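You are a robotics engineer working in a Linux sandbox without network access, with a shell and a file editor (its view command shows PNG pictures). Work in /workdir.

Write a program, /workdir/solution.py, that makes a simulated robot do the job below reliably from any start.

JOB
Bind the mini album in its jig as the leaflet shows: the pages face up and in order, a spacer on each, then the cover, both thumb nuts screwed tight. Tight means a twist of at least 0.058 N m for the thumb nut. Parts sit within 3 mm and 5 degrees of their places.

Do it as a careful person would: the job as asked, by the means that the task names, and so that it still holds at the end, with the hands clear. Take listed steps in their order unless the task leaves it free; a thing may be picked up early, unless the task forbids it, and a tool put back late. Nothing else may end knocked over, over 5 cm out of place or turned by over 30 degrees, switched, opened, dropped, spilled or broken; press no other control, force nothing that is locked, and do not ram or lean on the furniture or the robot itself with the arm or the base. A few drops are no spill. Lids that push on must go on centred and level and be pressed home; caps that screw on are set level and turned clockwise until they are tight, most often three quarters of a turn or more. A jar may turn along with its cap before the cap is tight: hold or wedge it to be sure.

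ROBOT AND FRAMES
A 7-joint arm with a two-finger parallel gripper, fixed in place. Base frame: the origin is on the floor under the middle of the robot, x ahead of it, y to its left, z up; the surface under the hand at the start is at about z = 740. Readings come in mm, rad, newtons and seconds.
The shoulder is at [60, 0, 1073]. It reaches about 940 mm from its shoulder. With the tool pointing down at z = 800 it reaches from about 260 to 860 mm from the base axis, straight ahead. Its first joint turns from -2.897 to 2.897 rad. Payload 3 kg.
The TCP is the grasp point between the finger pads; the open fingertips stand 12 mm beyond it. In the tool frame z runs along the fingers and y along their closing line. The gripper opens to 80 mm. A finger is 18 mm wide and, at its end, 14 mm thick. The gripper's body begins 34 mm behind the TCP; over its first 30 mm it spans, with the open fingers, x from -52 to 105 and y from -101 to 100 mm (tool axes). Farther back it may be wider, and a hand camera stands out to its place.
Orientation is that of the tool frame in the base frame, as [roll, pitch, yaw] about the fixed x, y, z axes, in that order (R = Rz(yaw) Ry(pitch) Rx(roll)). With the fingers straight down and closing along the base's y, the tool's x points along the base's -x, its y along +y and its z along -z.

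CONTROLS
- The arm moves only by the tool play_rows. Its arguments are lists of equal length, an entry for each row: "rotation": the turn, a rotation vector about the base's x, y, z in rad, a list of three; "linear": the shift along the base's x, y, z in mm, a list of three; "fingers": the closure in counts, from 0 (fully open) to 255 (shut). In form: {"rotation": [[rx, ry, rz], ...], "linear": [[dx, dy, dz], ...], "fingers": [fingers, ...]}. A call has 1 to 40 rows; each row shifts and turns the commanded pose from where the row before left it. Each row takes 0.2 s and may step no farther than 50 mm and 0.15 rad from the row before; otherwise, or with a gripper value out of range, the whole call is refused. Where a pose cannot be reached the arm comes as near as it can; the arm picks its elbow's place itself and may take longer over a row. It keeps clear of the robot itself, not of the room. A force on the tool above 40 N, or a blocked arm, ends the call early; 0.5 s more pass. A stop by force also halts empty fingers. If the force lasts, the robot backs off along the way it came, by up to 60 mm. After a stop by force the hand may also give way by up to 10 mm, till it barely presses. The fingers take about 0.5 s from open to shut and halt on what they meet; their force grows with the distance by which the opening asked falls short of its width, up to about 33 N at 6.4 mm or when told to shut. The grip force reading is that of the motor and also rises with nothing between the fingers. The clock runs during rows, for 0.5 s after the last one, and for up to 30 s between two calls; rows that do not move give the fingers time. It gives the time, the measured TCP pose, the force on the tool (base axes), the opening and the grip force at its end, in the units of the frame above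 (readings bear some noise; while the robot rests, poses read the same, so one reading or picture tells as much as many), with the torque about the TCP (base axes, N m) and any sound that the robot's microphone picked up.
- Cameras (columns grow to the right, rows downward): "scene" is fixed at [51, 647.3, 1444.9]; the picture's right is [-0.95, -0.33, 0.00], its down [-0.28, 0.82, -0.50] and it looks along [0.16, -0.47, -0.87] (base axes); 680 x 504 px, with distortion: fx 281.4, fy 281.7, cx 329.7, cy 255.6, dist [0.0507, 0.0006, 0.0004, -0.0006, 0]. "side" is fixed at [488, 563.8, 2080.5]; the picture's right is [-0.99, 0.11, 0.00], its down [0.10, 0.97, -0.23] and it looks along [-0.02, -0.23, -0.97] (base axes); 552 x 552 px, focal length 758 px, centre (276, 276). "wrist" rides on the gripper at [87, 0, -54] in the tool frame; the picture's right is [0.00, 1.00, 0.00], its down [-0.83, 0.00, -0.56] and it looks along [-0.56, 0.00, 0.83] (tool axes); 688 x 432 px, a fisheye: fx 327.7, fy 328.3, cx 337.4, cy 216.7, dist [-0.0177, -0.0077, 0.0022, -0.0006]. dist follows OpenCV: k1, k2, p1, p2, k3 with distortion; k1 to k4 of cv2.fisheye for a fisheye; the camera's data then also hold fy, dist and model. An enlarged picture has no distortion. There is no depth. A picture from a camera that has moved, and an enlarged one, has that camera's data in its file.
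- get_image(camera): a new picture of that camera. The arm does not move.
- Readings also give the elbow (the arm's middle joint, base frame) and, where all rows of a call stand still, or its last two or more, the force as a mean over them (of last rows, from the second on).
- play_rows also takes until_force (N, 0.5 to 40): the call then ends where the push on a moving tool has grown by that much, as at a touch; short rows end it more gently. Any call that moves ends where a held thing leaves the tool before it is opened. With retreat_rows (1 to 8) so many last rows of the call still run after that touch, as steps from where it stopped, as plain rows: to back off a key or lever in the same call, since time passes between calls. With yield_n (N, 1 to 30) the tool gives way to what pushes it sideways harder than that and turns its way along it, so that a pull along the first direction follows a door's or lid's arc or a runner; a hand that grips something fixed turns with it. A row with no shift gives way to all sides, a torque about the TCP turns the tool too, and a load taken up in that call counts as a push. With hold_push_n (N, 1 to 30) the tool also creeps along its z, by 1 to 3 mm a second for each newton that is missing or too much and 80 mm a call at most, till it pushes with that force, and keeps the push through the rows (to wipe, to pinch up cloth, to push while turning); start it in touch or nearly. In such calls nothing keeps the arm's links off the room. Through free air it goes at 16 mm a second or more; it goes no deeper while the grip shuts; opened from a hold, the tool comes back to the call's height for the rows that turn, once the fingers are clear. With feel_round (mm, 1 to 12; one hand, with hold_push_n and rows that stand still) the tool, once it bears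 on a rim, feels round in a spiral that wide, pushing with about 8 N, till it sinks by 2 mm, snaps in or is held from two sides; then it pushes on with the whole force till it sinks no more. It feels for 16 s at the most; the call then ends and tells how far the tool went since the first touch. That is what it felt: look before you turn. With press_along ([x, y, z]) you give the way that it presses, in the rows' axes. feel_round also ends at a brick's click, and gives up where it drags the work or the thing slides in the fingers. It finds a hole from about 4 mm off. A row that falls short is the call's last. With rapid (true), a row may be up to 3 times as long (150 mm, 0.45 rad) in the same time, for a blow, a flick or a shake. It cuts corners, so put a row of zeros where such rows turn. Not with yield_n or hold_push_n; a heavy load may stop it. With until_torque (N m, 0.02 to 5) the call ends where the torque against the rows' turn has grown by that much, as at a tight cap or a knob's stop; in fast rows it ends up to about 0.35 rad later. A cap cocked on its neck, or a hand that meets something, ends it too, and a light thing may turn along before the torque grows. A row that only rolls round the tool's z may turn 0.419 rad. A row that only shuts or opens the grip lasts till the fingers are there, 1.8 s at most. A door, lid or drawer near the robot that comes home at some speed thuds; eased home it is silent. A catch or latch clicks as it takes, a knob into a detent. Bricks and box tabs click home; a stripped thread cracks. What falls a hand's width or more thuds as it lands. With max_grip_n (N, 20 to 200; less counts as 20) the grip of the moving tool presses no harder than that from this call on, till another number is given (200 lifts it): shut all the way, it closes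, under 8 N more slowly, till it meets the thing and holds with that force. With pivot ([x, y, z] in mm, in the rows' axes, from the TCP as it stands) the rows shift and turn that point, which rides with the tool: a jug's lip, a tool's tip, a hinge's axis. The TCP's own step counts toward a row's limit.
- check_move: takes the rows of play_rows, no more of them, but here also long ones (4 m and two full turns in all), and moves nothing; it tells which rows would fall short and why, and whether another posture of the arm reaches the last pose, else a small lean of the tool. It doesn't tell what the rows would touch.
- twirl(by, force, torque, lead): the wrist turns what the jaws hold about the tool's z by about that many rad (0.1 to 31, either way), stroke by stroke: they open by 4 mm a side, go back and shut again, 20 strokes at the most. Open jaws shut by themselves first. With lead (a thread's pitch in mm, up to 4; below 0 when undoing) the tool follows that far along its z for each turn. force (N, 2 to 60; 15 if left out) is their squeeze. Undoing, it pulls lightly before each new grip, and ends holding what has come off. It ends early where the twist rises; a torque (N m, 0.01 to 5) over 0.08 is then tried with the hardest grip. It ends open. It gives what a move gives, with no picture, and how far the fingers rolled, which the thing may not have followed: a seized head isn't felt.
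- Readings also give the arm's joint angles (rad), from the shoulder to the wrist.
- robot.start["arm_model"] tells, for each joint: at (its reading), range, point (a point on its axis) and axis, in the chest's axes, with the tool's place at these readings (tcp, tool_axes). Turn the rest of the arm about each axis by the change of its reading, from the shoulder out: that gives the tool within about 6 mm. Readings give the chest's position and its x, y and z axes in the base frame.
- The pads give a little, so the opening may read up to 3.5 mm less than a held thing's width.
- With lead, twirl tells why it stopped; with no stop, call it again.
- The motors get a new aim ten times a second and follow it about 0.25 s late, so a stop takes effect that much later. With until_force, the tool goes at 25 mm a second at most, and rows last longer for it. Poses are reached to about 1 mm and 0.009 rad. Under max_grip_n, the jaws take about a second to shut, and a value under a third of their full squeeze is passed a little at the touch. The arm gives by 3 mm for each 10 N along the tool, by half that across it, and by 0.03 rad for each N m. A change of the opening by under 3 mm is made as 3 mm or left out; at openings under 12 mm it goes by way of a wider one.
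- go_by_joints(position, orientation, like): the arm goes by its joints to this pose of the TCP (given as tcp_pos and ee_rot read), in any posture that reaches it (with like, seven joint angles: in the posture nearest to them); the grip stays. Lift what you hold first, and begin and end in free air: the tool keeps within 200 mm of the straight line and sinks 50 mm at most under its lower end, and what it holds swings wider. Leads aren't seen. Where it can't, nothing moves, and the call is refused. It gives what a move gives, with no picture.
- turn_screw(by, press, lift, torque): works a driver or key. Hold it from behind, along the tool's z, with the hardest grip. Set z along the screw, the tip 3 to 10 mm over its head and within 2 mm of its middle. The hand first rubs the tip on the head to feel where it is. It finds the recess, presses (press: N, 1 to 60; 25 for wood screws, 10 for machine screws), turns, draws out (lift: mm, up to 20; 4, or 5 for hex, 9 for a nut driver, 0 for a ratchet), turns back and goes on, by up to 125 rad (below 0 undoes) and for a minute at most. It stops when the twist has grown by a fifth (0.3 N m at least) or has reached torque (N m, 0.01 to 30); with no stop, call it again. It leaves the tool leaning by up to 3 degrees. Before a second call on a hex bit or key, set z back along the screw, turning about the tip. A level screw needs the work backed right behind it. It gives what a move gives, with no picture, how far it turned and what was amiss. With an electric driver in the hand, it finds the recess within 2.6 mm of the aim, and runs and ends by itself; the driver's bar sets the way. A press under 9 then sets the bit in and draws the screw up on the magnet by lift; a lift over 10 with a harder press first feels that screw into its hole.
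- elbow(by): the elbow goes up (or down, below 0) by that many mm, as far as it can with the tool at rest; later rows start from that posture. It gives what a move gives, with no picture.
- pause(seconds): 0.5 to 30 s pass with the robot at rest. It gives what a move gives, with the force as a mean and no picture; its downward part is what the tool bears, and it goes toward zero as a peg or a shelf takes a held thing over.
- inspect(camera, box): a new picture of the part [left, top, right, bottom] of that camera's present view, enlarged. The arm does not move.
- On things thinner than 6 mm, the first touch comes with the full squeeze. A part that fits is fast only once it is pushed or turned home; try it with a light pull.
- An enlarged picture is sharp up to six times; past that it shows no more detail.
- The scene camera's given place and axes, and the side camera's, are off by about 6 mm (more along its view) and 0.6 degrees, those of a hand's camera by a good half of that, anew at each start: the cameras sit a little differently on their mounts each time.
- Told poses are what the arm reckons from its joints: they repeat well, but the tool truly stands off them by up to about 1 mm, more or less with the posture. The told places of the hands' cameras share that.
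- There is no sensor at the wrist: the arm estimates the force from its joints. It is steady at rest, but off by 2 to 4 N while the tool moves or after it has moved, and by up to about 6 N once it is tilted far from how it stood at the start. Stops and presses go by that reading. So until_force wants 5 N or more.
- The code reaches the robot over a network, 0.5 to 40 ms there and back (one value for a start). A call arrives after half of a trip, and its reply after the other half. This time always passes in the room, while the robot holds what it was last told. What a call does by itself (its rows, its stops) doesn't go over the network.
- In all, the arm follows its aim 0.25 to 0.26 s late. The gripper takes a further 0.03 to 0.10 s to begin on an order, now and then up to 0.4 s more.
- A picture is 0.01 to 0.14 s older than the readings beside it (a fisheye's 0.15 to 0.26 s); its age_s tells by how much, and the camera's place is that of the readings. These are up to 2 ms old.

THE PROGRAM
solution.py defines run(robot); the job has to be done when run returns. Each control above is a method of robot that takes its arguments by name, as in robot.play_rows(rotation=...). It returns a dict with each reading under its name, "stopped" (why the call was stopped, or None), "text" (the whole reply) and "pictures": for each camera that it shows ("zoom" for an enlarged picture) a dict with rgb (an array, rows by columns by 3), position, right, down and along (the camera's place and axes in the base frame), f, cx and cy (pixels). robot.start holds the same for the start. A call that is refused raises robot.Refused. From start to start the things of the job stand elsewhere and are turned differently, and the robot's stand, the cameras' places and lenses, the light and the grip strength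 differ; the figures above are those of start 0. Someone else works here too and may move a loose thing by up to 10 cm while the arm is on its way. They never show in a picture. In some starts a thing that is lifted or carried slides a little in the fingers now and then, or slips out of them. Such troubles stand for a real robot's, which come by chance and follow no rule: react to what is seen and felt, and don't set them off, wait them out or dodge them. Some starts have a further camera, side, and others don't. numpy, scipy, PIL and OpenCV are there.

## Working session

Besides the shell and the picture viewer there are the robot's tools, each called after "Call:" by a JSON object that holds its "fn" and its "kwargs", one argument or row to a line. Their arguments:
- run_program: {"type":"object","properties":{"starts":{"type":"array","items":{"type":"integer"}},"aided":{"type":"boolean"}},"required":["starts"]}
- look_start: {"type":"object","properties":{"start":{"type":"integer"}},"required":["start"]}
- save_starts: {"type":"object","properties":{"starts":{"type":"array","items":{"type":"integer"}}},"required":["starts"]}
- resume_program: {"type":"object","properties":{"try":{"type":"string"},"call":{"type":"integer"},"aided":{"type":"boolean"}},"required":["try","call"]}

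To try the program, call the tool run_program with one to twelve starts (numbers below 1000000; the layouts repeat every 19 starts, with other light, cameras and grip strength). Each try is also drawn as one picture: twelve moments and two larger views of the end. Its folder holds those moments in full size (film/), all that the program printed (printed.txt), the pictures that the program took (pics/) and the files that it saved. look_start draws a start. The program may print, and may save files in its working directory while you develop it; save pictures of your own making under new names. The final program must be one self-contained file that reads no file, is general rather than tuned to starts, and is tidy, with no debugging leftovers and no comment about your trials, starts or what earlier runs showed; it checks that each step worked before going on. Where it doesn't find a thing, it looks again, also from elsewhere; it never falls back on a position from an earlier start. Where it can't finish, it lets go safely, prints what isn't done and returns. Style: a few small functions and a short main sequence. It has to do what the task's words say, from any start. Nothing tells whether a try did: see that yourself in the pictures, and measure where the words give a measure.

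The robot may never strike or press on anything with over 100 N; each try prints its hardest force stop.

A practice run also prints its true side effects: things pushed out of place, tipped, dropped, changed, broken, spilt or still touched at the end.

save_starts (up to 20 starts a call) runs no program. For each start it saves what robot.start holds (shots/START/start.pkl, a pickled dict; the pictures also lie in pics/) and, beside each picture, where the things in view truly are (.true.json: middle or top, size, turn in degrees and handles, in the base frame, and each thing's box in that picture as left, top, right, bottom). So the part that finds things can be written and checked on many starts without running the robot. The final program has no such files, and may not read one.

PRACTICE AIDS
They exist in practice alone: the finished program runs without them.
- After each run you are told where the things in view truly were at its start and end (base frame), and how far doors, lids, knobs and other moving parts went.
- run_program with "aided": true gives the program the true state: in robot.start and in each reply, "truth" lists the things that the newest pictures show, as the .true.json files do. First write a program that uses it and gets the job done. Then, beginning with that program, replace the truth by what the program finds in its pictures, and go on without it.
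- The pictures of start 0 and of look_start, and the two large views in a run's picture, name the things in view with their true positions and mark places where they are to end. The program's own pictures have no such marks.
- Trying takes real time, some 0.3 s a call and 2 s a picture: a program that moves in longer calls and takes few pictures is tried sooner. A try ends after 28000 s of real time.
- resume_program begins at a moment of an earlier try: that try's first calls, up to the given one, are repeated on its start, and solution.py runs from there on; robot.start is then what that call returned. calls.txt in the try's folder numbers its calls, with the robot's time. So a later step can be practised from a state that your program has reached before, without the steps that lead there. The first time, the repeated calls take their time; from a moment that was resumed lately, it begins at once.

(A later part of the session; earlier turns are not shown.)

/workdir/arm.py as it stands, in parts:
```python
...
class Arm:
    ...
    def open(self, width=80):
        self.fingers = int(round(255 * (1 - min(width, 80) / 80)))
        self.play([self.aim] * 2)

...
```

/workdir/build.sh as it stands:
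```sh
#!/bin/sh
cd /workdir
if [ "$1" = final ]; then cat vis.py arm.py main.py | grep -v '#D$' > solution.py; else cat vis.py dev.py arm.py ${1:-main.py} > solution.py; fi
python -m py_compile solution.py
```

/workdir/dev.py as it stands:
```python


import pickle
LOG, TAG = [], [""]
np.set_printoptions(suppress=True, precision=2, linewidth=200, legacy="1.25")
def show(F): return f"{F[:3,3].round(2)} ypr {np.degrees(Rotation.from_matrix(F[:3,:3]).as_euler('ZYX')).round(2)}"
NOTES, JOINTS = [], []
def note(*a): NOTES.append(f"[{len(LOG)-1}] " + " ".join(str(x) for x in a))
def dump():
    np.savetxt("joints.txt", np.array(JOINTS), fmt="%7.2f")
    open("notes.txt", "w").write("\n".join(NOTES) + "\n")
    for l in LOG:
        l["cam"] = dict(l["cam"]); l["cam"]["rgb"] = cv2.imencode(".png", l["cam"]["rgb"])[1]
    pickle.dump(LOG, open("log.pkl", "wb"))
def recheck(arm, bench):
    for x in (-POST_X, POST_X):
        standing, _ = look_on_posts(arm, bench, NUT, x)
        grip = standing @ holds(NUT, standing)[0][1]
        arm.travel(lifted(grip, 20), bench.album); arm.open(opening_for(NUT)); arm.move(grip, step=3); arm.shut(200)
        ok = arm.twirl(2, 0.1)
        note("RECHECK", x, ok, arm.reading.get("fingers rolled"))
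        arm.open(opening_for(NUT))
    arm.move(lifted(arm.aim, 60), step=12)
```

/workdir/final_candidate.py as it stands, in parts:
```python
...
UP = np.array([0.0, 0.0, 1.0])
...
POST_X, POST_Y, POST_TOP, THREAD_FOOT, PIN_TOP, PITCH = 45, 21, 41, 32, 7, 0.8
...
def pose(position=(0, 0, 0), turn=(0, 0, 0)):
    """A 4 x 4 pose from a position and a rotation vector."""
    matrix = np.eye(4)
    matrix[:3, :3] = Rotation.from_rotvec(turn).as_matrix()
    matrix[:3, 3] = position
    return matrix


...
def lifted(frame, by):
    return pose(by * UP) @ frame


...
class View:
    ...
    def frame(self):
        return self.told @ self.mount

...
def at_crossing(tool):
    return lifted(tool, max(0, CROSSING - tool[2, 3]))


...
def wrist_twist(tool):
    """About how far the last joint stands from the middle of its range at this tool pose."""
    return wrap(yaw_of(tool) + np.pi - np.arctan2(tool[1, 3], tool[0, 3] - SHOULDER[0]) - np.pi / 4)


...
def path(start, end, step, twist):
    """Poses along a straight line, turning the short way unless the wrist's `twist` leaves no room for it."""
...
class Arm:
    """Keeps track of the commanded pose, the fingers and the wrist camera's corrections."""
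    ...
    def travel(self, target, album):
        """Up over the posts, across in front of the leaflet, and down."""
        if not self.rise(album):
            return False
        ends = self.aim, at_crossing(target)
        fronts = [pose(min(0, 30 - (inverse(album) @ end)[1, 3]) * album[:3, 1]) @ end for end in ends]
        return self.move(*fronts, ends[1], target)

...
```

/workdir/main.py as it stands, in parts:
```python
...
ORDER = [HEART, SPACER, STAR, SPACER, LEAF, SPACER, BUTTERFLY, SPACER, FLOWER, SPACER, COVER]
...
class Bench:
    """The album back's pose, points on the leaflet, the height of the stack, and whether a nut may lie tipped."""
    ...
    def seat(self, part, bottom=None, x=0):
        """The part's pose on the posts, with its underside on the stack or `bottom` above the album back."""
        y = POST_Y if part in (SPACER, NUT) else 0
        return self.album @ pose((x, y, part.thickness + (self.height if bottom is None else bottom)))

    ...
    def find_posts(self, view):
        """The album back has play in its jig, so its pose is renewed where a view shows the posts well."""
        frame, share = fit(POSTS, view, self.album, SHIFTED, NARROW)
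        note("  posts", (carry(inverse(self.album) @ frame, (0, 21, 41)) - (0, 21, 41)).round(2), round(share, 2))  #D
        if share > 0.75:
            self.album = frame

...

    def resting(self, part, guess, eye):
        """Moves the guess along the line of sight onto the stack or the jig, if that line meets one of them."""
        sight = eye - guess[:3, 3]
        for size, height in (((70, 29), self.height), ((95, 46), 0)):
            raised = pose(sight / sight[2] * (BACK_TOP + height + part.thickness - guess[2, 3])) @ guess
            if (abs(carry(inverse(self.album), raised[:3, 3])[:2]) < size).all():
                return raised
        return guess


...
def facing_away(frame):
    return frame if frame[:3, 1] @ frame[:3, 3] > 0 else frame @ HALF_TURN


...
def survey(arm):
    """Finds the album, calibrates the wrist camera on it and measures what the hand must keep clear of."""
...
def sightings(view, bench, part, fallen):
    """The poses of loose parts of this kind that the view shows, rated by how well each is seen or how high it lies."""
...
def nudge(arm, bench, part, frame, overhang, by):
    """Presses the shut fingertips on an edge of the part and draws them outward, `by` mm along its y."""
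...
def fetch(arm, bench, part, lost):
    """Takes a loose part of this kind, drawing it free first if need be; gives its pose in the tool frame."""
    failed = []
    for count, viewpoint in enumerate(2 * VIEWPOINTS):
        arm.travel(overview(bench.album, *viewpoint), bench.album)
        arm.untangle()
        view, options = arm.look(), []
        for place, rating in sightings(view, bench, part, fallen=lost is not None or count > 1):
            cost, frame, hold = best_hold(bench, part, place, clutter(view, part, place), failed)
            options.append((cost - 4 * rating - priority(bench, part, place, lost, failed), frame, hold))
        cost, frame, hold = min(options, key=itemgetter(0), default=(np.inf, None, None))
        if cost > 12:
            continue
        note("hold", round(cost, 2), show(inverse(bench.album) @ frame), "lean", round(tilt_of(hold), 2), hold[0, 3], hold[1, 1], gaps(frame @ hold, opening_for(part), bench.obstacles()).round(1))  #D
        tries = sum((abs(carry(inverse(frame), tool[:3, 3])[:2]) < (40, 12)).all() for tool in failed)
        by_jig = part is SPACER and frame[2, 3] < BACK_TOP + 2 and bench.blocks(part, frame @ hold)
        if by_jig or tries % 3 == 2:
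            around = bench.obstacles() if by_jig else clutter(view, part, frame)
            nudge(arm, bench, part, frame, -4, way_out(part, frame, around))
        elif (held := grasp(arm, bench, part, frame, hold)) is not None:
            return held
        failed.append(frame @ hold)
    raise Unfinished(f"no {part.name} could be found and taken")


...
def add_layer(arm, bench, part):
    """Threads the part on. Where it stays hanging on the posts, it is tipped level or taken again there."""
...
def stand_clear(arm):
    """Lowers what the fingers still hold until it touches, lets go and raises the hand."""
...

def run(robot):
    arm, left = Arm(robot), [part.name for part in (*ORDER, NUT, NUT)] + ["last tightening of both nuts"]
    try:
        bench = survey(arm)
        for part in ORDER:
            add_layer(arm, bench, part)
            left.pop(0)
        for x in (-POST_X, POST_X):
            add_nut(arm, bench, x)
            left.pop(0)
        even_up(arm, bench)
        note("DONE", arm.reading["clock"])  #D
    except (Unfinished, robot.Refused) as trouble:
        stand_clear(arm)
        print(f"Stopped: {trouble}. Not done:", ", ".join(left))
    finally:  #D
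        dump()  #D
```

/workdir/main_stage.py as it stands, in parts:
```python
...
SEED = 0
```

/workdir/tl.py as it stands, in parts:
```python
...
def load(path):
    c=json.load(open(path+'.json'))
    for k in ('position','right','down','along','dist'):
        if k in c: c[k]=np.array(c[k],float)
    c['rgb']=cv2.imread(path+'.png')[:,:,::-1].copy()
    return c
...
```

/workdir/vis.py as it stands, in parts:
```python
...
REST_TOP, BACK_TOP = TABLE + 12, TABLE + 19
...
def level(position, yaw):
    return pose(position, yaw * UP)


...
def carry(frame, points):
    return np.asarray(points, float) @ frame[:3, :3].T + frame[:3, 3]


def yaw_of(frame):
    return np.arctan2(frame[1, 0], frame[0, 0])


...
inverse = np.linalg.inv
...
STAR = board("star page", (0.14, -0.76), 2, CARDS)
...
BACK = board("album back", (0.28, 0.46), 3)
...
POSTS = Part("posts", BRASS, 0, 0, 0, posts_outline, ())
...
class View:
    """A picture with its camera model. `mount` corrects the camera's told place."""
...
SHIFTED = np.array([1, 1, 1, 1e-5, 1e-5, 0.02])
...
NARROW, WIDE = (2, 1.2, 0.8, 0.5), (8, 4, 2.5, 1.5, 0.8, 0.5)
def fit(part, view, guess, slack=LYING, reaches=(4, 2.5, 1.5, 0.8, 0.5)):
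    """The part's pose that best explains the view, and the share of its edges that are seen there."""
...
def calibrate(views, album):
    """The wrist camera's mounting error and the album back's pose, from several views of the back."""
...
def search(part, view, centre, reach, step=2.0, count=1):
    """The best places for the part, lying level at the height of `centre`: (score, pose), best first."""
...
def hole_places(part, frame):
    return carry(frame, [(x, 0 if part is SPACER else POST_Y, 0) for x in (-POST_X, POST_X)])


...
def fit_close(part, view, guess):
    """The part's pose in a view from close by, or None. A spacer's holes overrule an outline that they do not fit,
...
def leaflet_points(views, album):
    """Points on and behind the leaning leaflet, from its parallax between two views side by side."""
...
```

```bash
cd /workdir && cat dbg.py; cat runs/055_start244/pics/106_zoom.json | head -c 900; python - <<'EOF'
import cv2,numpy as np
ims=[]
for n in ['101_zoom','103_wrist','106_zoom','117_zoom','139_zoom','150_zoom','171_zoom','211_zoom']:
    i=cv2.imread(f'/workdir/runs/055_start244/pics/{n}.png')
    if i.shape[0]==432: i=i[:400,144:544]
    i=cv2.resize(i,(480,480),interpolation=cv2.INTER_AREA); cv2.putText(i,n,(4,16),0,.55,(0,255,255),1); ims.append(i)
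cv2.imwrite('/workdir/v/a.png',np.vstack([np.hstack(ims[:4]),np.hstack(ims[4:])]))
EOF
```

```text
from vis import *
import vis; vis.note=print
import pickle
np.set_printoptions(suppress=True,precision=2,linewidth=200)
def show(F): return f"{F[:3,3].round(2)} ypr {np.degrees(Rotation.from_matrix(F[:3,:3]).as_euler('ZYX')).round(2)}"
def overlay(part,view,F,reach=0.5,scale=1,im=None):
    if im is None: im=cv2.resize(view.camera['rgb'],None,fx=scale,fy=scale,interpolation=cv2.INTER_CUBIC)
    P=np.vstack(part.outline(carry(inverse(F),view.frame[:3,3])))[:,:3]
    for u in view.project(carry(F,P)): cv2.circle(im,tuple(int(x) for x in np.round(((u+.5)*scale-.5)*16)),12,(255,255,255),-1,cv2.LINE_AA,4)
    for u in match_edges(part,view,F,reach)[1]: cv2.circle(im,tuple(int(x) for x in np.round(((u+.5)*scale-.5)*16)),12,(0,255,0),-1,cv2.LINE_AA,4)
    return im
def save(n,im): cv2.imwrite(n,np.ascontiguousarray(im[:,:,::-1]))
def load(run):
    import glob
    L=pickle.load(open(glob.glob(f'runs/{run}*/log.pkl')[0],'rb'))
    for l in L: l['cam']['rgb']=cv2.imdecode(l['cam']['rgb'],1)
    return L
def view_of(l): return View(l['cam'],l['mount'],l['white'])
{"position": [505.0, 376.1, 900.9], "right": [0.7065, 0.477, 0.5229], "down": [0.3034, -0.8716, 0.3851], "along": [0.6394, -0.1134, -0.7605], "f": 515.7, "cx": 339.9, "cy": 273.3, "age_s": 0.227}
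```

View /workdir/v/a.png

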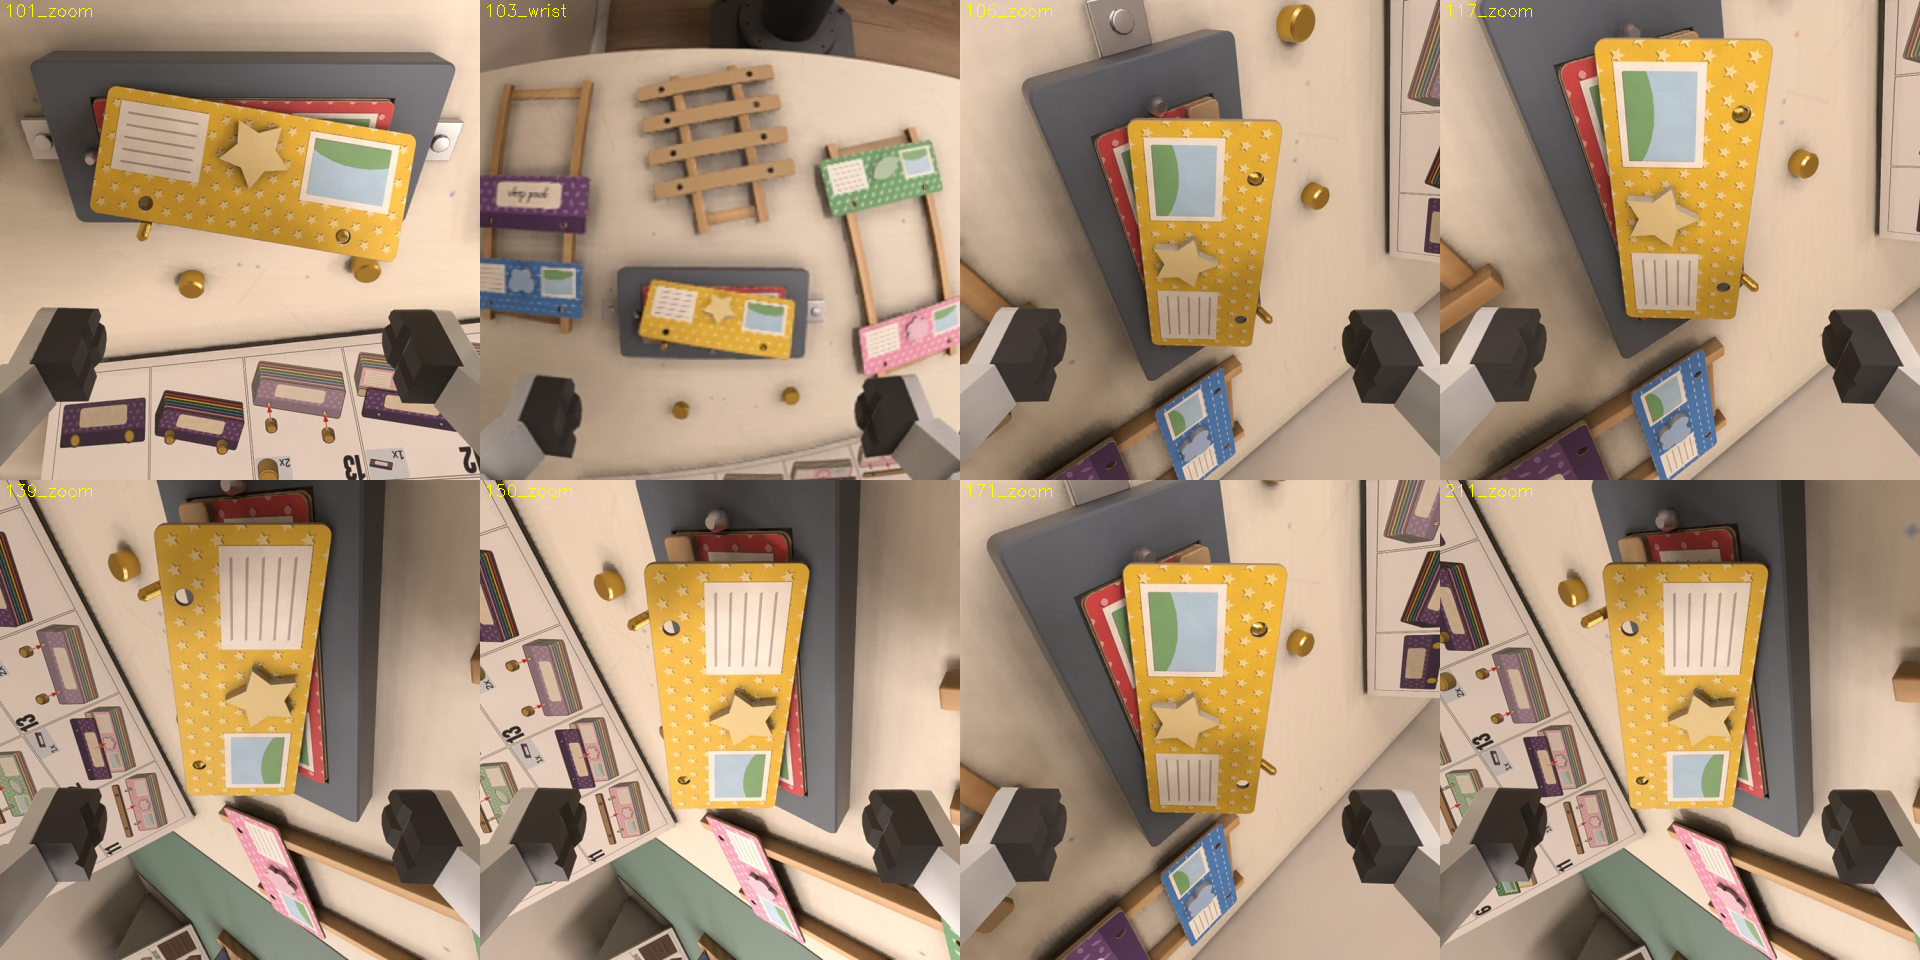

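```bash
cd /workdir && cat > t58.py <<'EOF'
import json,glob,pickle
exec(open('vis.py').read()); exec(open('dev.py').read()); exec(open('arm.py').read()); exec(open('main.py').read())
D='runs/055_start244/pics/'
def cam(n):
    f=glob.glob(D+f'{n:03d}_*.json')[0]; c=json.load(open(f)); c['rgb']=cv2.imread(f[:-4]+'png')[...,::-1].copy(); return c
v=View(cam(2)); white=v.white
s,g=search(BACK,v,np.array([630,329,759.]),100)[0]; fr,_=fit(BACK,v,g); album=facing_away(level([*fr[:2,3],BACK_TOP],yaw_of(fr)))
views=[View(cam(n),np.eye(4),white) for n in (9,12,14,17,19,21)]
mount,album=calibrate(views,album); album,_=fit(POSTS,views[-1],album,SHIFTED,NARROW)
V=lambda n: View(cam(n),mount,white)
bench=Bench(album,leaflet_points([V(5),V(7)],album),6)
bench.find_posts(V(83))
pickle.dump((mount,white,bench.album,bench.leaflet),open('s244.pkl','wb'))
print(show(mount),show(bench.album))
for o,z in ((103,106),(114,117),(137,139),(147,150),(168,171),(209,211)):
    for p,r in sightings(V(o),bench,STAR,True):
        print(o,round(r,2),show(inverse(bench.album)@p), hole_places(STAR,inverse(bench.album)@p).round(1).tolist())
        f=fit_close(STAR,V(z),p)
        if f is not None:
            rel=inverse(bench.album)@f
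            print('   ',z,show(rel), hole_places(STAR,rel).round(1).tolist(), carry(rel,[(-70,-29,0),(70,-29,0),(-70,29,0),(70,29,0)]).round().tolist())
EOF
python t58.py
```

```text
[-2.62 -1.67 -0.17] ypr [-0.34 -0.04 -0.04] [629.08 328.41 758.46] ypr [-44.89   0.01  -0.11]
103 0.85 [-3.85 -3.66 25.23] ypr [-7.12  6.31 32.05] [[-44.8, 19.4, 41.3], [44.0, 8.3, 31.4]]
    106 [-4.45 -2.61 24.11] ypr [-7.33  5.66 33.07] [[-45.5, 20.4, 40.0], [43.3, 9.0, 31.1]] [[-78.0, -18.0, 15.0], [60.0, -35.0, 1.0], [-69.0, 30.0, 47.0], [69.0, 12.0, 33.0]]
114 0.86 [-4.11 -3.34 23.72] ypr [-7.2   6.23 31.53] [[-45.1, 19.9, 39.5], [43.7, 8.7, 29.8]]
    117 [-4.89 -2.73 24.27] ypr [-7.29  5.65 32.94] [[-46.0, 20.3, 40.1], [42.9, 8.9, 31.2]] [[-79.0, -18.0, 15.0], [60.0, -36.0, 2.0], [-69.0, 30.0, 47.0], [69.0, 12.0, 33.0]]
137 0.85 [-3.83 -3.78 24.11] ypr [-9.04  4.56 37.61] [[-44.5, 19.5, 40.5], [44.1, 5.4, 33.3]]
    139 [-4.63 -2.98 23.84] ypr [-9.34  3.89 38.07] [[-45.4, 20.5, 39.8], [43.2, 5.9, 33.7]] [[-78.0, -14.0, 11.0], [59.0, -37.0, 1.0], [-69.0, 31.0, 46.0], [69.0, 8.0, 37.0]]
147 0.85 [-4.93 -3.66 26.  ] ypr [-9.12  4.44 37.4 ] [[-45.6, 19.8, 42.2], [43.0, 5.5, 35.2]]
    150 [-4.47 -3.01 24.06] ypr [-9.3   3.91 38.2 ] [[-45.2, 20.4, 40.1], [43.4, 5.9, 33.9]] [[-78.0, -14.0, 11.0], [60.0, -37.0, 1.0], [-68.0, 31.0, 47.0], [69.0, 8.0, 37.0]]
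168 0.86 [-4.1  -3.79 24.96] ypr [-10.38   3.87  38.94] [[-44.4, 20.2, 41.2], [43.9, 4.0, 35.1]]
    171 [-4.42 -2.79 24.12] ypr [-10.56   3.22  40.  ] [[-44.9, 21.1, 40.1], [43.4, 4.6, 35.1]] [[-78.0, -12.0, 9.0], [59.0, -37.0, 2.0], [-68.0, 32.0, 47.0], [69.0, 6.0, 39.0]]
209 0.85 [-5.52 -5.4  26.14] ypr [-12.33   3.97  39.2 ] [[-45.0, 19.9, 42.5], [42.7, 0.7, 36.3]]
    211 [-4.92 -4.41 23.79] ypr [-12.61   3.28  39.98] [[-44.5, 20.9, 39.8], [43.2, 1.3, 34.7]] [[-79.0, -11.0, 9.0], [57.0, -41.0, 1.0], [-67.0, 32.0, 46.0], [69.0, 2.0, 38.0]]
```

```bash
cd /workdir && python - <<'EOF'
s=open('main.py').read()
def rep(a,b):
    global s
    assert s.count(a)==1,a
    s=s.replace(a,b)
rep('''    def resting(self, part, guess, eye):''','''    def hooks(self, part, frame):
        """Whether the part leans with one of its holes caught on a post."""
        offsets = hole_places(part, frame)[:, None] - hole_places(part, self.seat(part))
        return frame[2, 1] > 0.2 and np.linalg.norm(offsets[..., :2], axis=2).min() < 5

    def resting(self, part, guess, eye):''')
rep('''        if by_jig or tries % 3 == 2:
''','''        if bench.hooks(part, frame) and tries % 3 == 0:
            nudge(arm, bench, part, frame, 10, 0)
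        elif by_jig or tries % 3 == 2:
''')
open('main.py','w').write(s)
import pickle,numpy as np
m,w,a,l=pickle.load(open('s244.pkl','rb'))
open('res244.py','w').write(f'''

def run(robot):
    arm = Arm(robot)
    arm.mount, arm.white = np.array({m.tolist()}), np.array({w.tolist()})
    bench = Bench(np.array({a.tolist()}), np.array({l[::3].round().tolist()}), 6)
    try:
        for part in ORDER[2:4]:
            add_layer(arm, bench, part)
    except Unfinished as t:
        print(t)
    finally:
        dump()
''')
EOF
cat main.py res244.py > main_r.py; ./build.sh main_r.py
```

```text
(no output)
```

Call:
{"fn": "resume_program", "kwargs": {
  "try": "055_start244",
  "call": 80
}}

```text
start 244: the program ran to its end; ended at 324 s after 85 calls; force stops 0; side effects: none; picture: runs/056_start244/film.png
truly, at the start (base frame, mm): heart page middle [445.0, 432.0, 755.0], turned -27.0 degrees; spacer strip middle [471.0, 156.0, 754.0], turned -34.0 degrees; star page middle [620.0, 52.0, 755.0], turned -53.0 degrees; spacer strip middle [490.0, 185.0, 754.0], turned -34.0 degrees; leaf page middle [401.0, 354.0, 755.0], turned -30.0 degrees; spacer strip middle [509.0, 213.0, 754.0], turned -34.0 degrees; butterfly page middle [758.0, 167.0, 755.0], turned -47.0 degrees; spacer strip middle [528.0, 241.0, 754.0], turned -34.0 degrees; flower page middle [488.0, 511.0, 755.0], turned -31.0 degrees; spacer strip middle [546.0, 270.0, 754.0], turned -34.0 degrees; album cover middle [689.0, 110.0, 753.0], turned -49.0 degrees; thumb nut middle [636.0, 457.0, 746.0], turned 44.0 degrees; thumb nut middle [734.0, 384.0, 746.0], turned 55.0 degrees; page rest middle [445.0, 432.0, 746.0], turned -29.0 degrees
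truly, at the end (base frame, mm): heart page middle [630.0, 329.0, 762.0], turned -45.0 degrees; spacer strip middle [471.0, 156.0, 754.0], turned -34.0 degrees; star page middle [630.0, 328.0, 768.0], turned -45.0 degrees; spacer strip middle [490.0, 185.0, 754.0], turned -34.0 degrees; leaf page middle [401.0, 354.0, 755.0], turned -30.0 degrees; spacer strip middle [509.0, 213.0, 754.0], turned -34.0 degrees; butterfly page middle [758.0, 167.0, 755.0], turned -47.0 degrees; spacer strip middle [644.0, 343.0, 769.0], turned -45.0 degrees; flower page middle [488.0, 511.0, 755.0], turned -31.0 degrees; spacer strip middle [644.0, 343.0, 763.0], turned -45.0 degrees; album cover middle [689.0, 110.0, 753.0], turned -49.0 degrees; thumb nut middle [636.0, 457.0, 746.0], turned 44.0 degrees; thumb nut middle [734.0, 384.0, 746.0], turned 55.0 degrees; album back middle [630.0, 328.0, 778.0], turned -45.0 degrees; spacer rest middle [509.0, 213.0, 746.0], turned -34.0 degrees; page rest middle [445.0, 432.0, 746.0], turned -29.0 degrees
```

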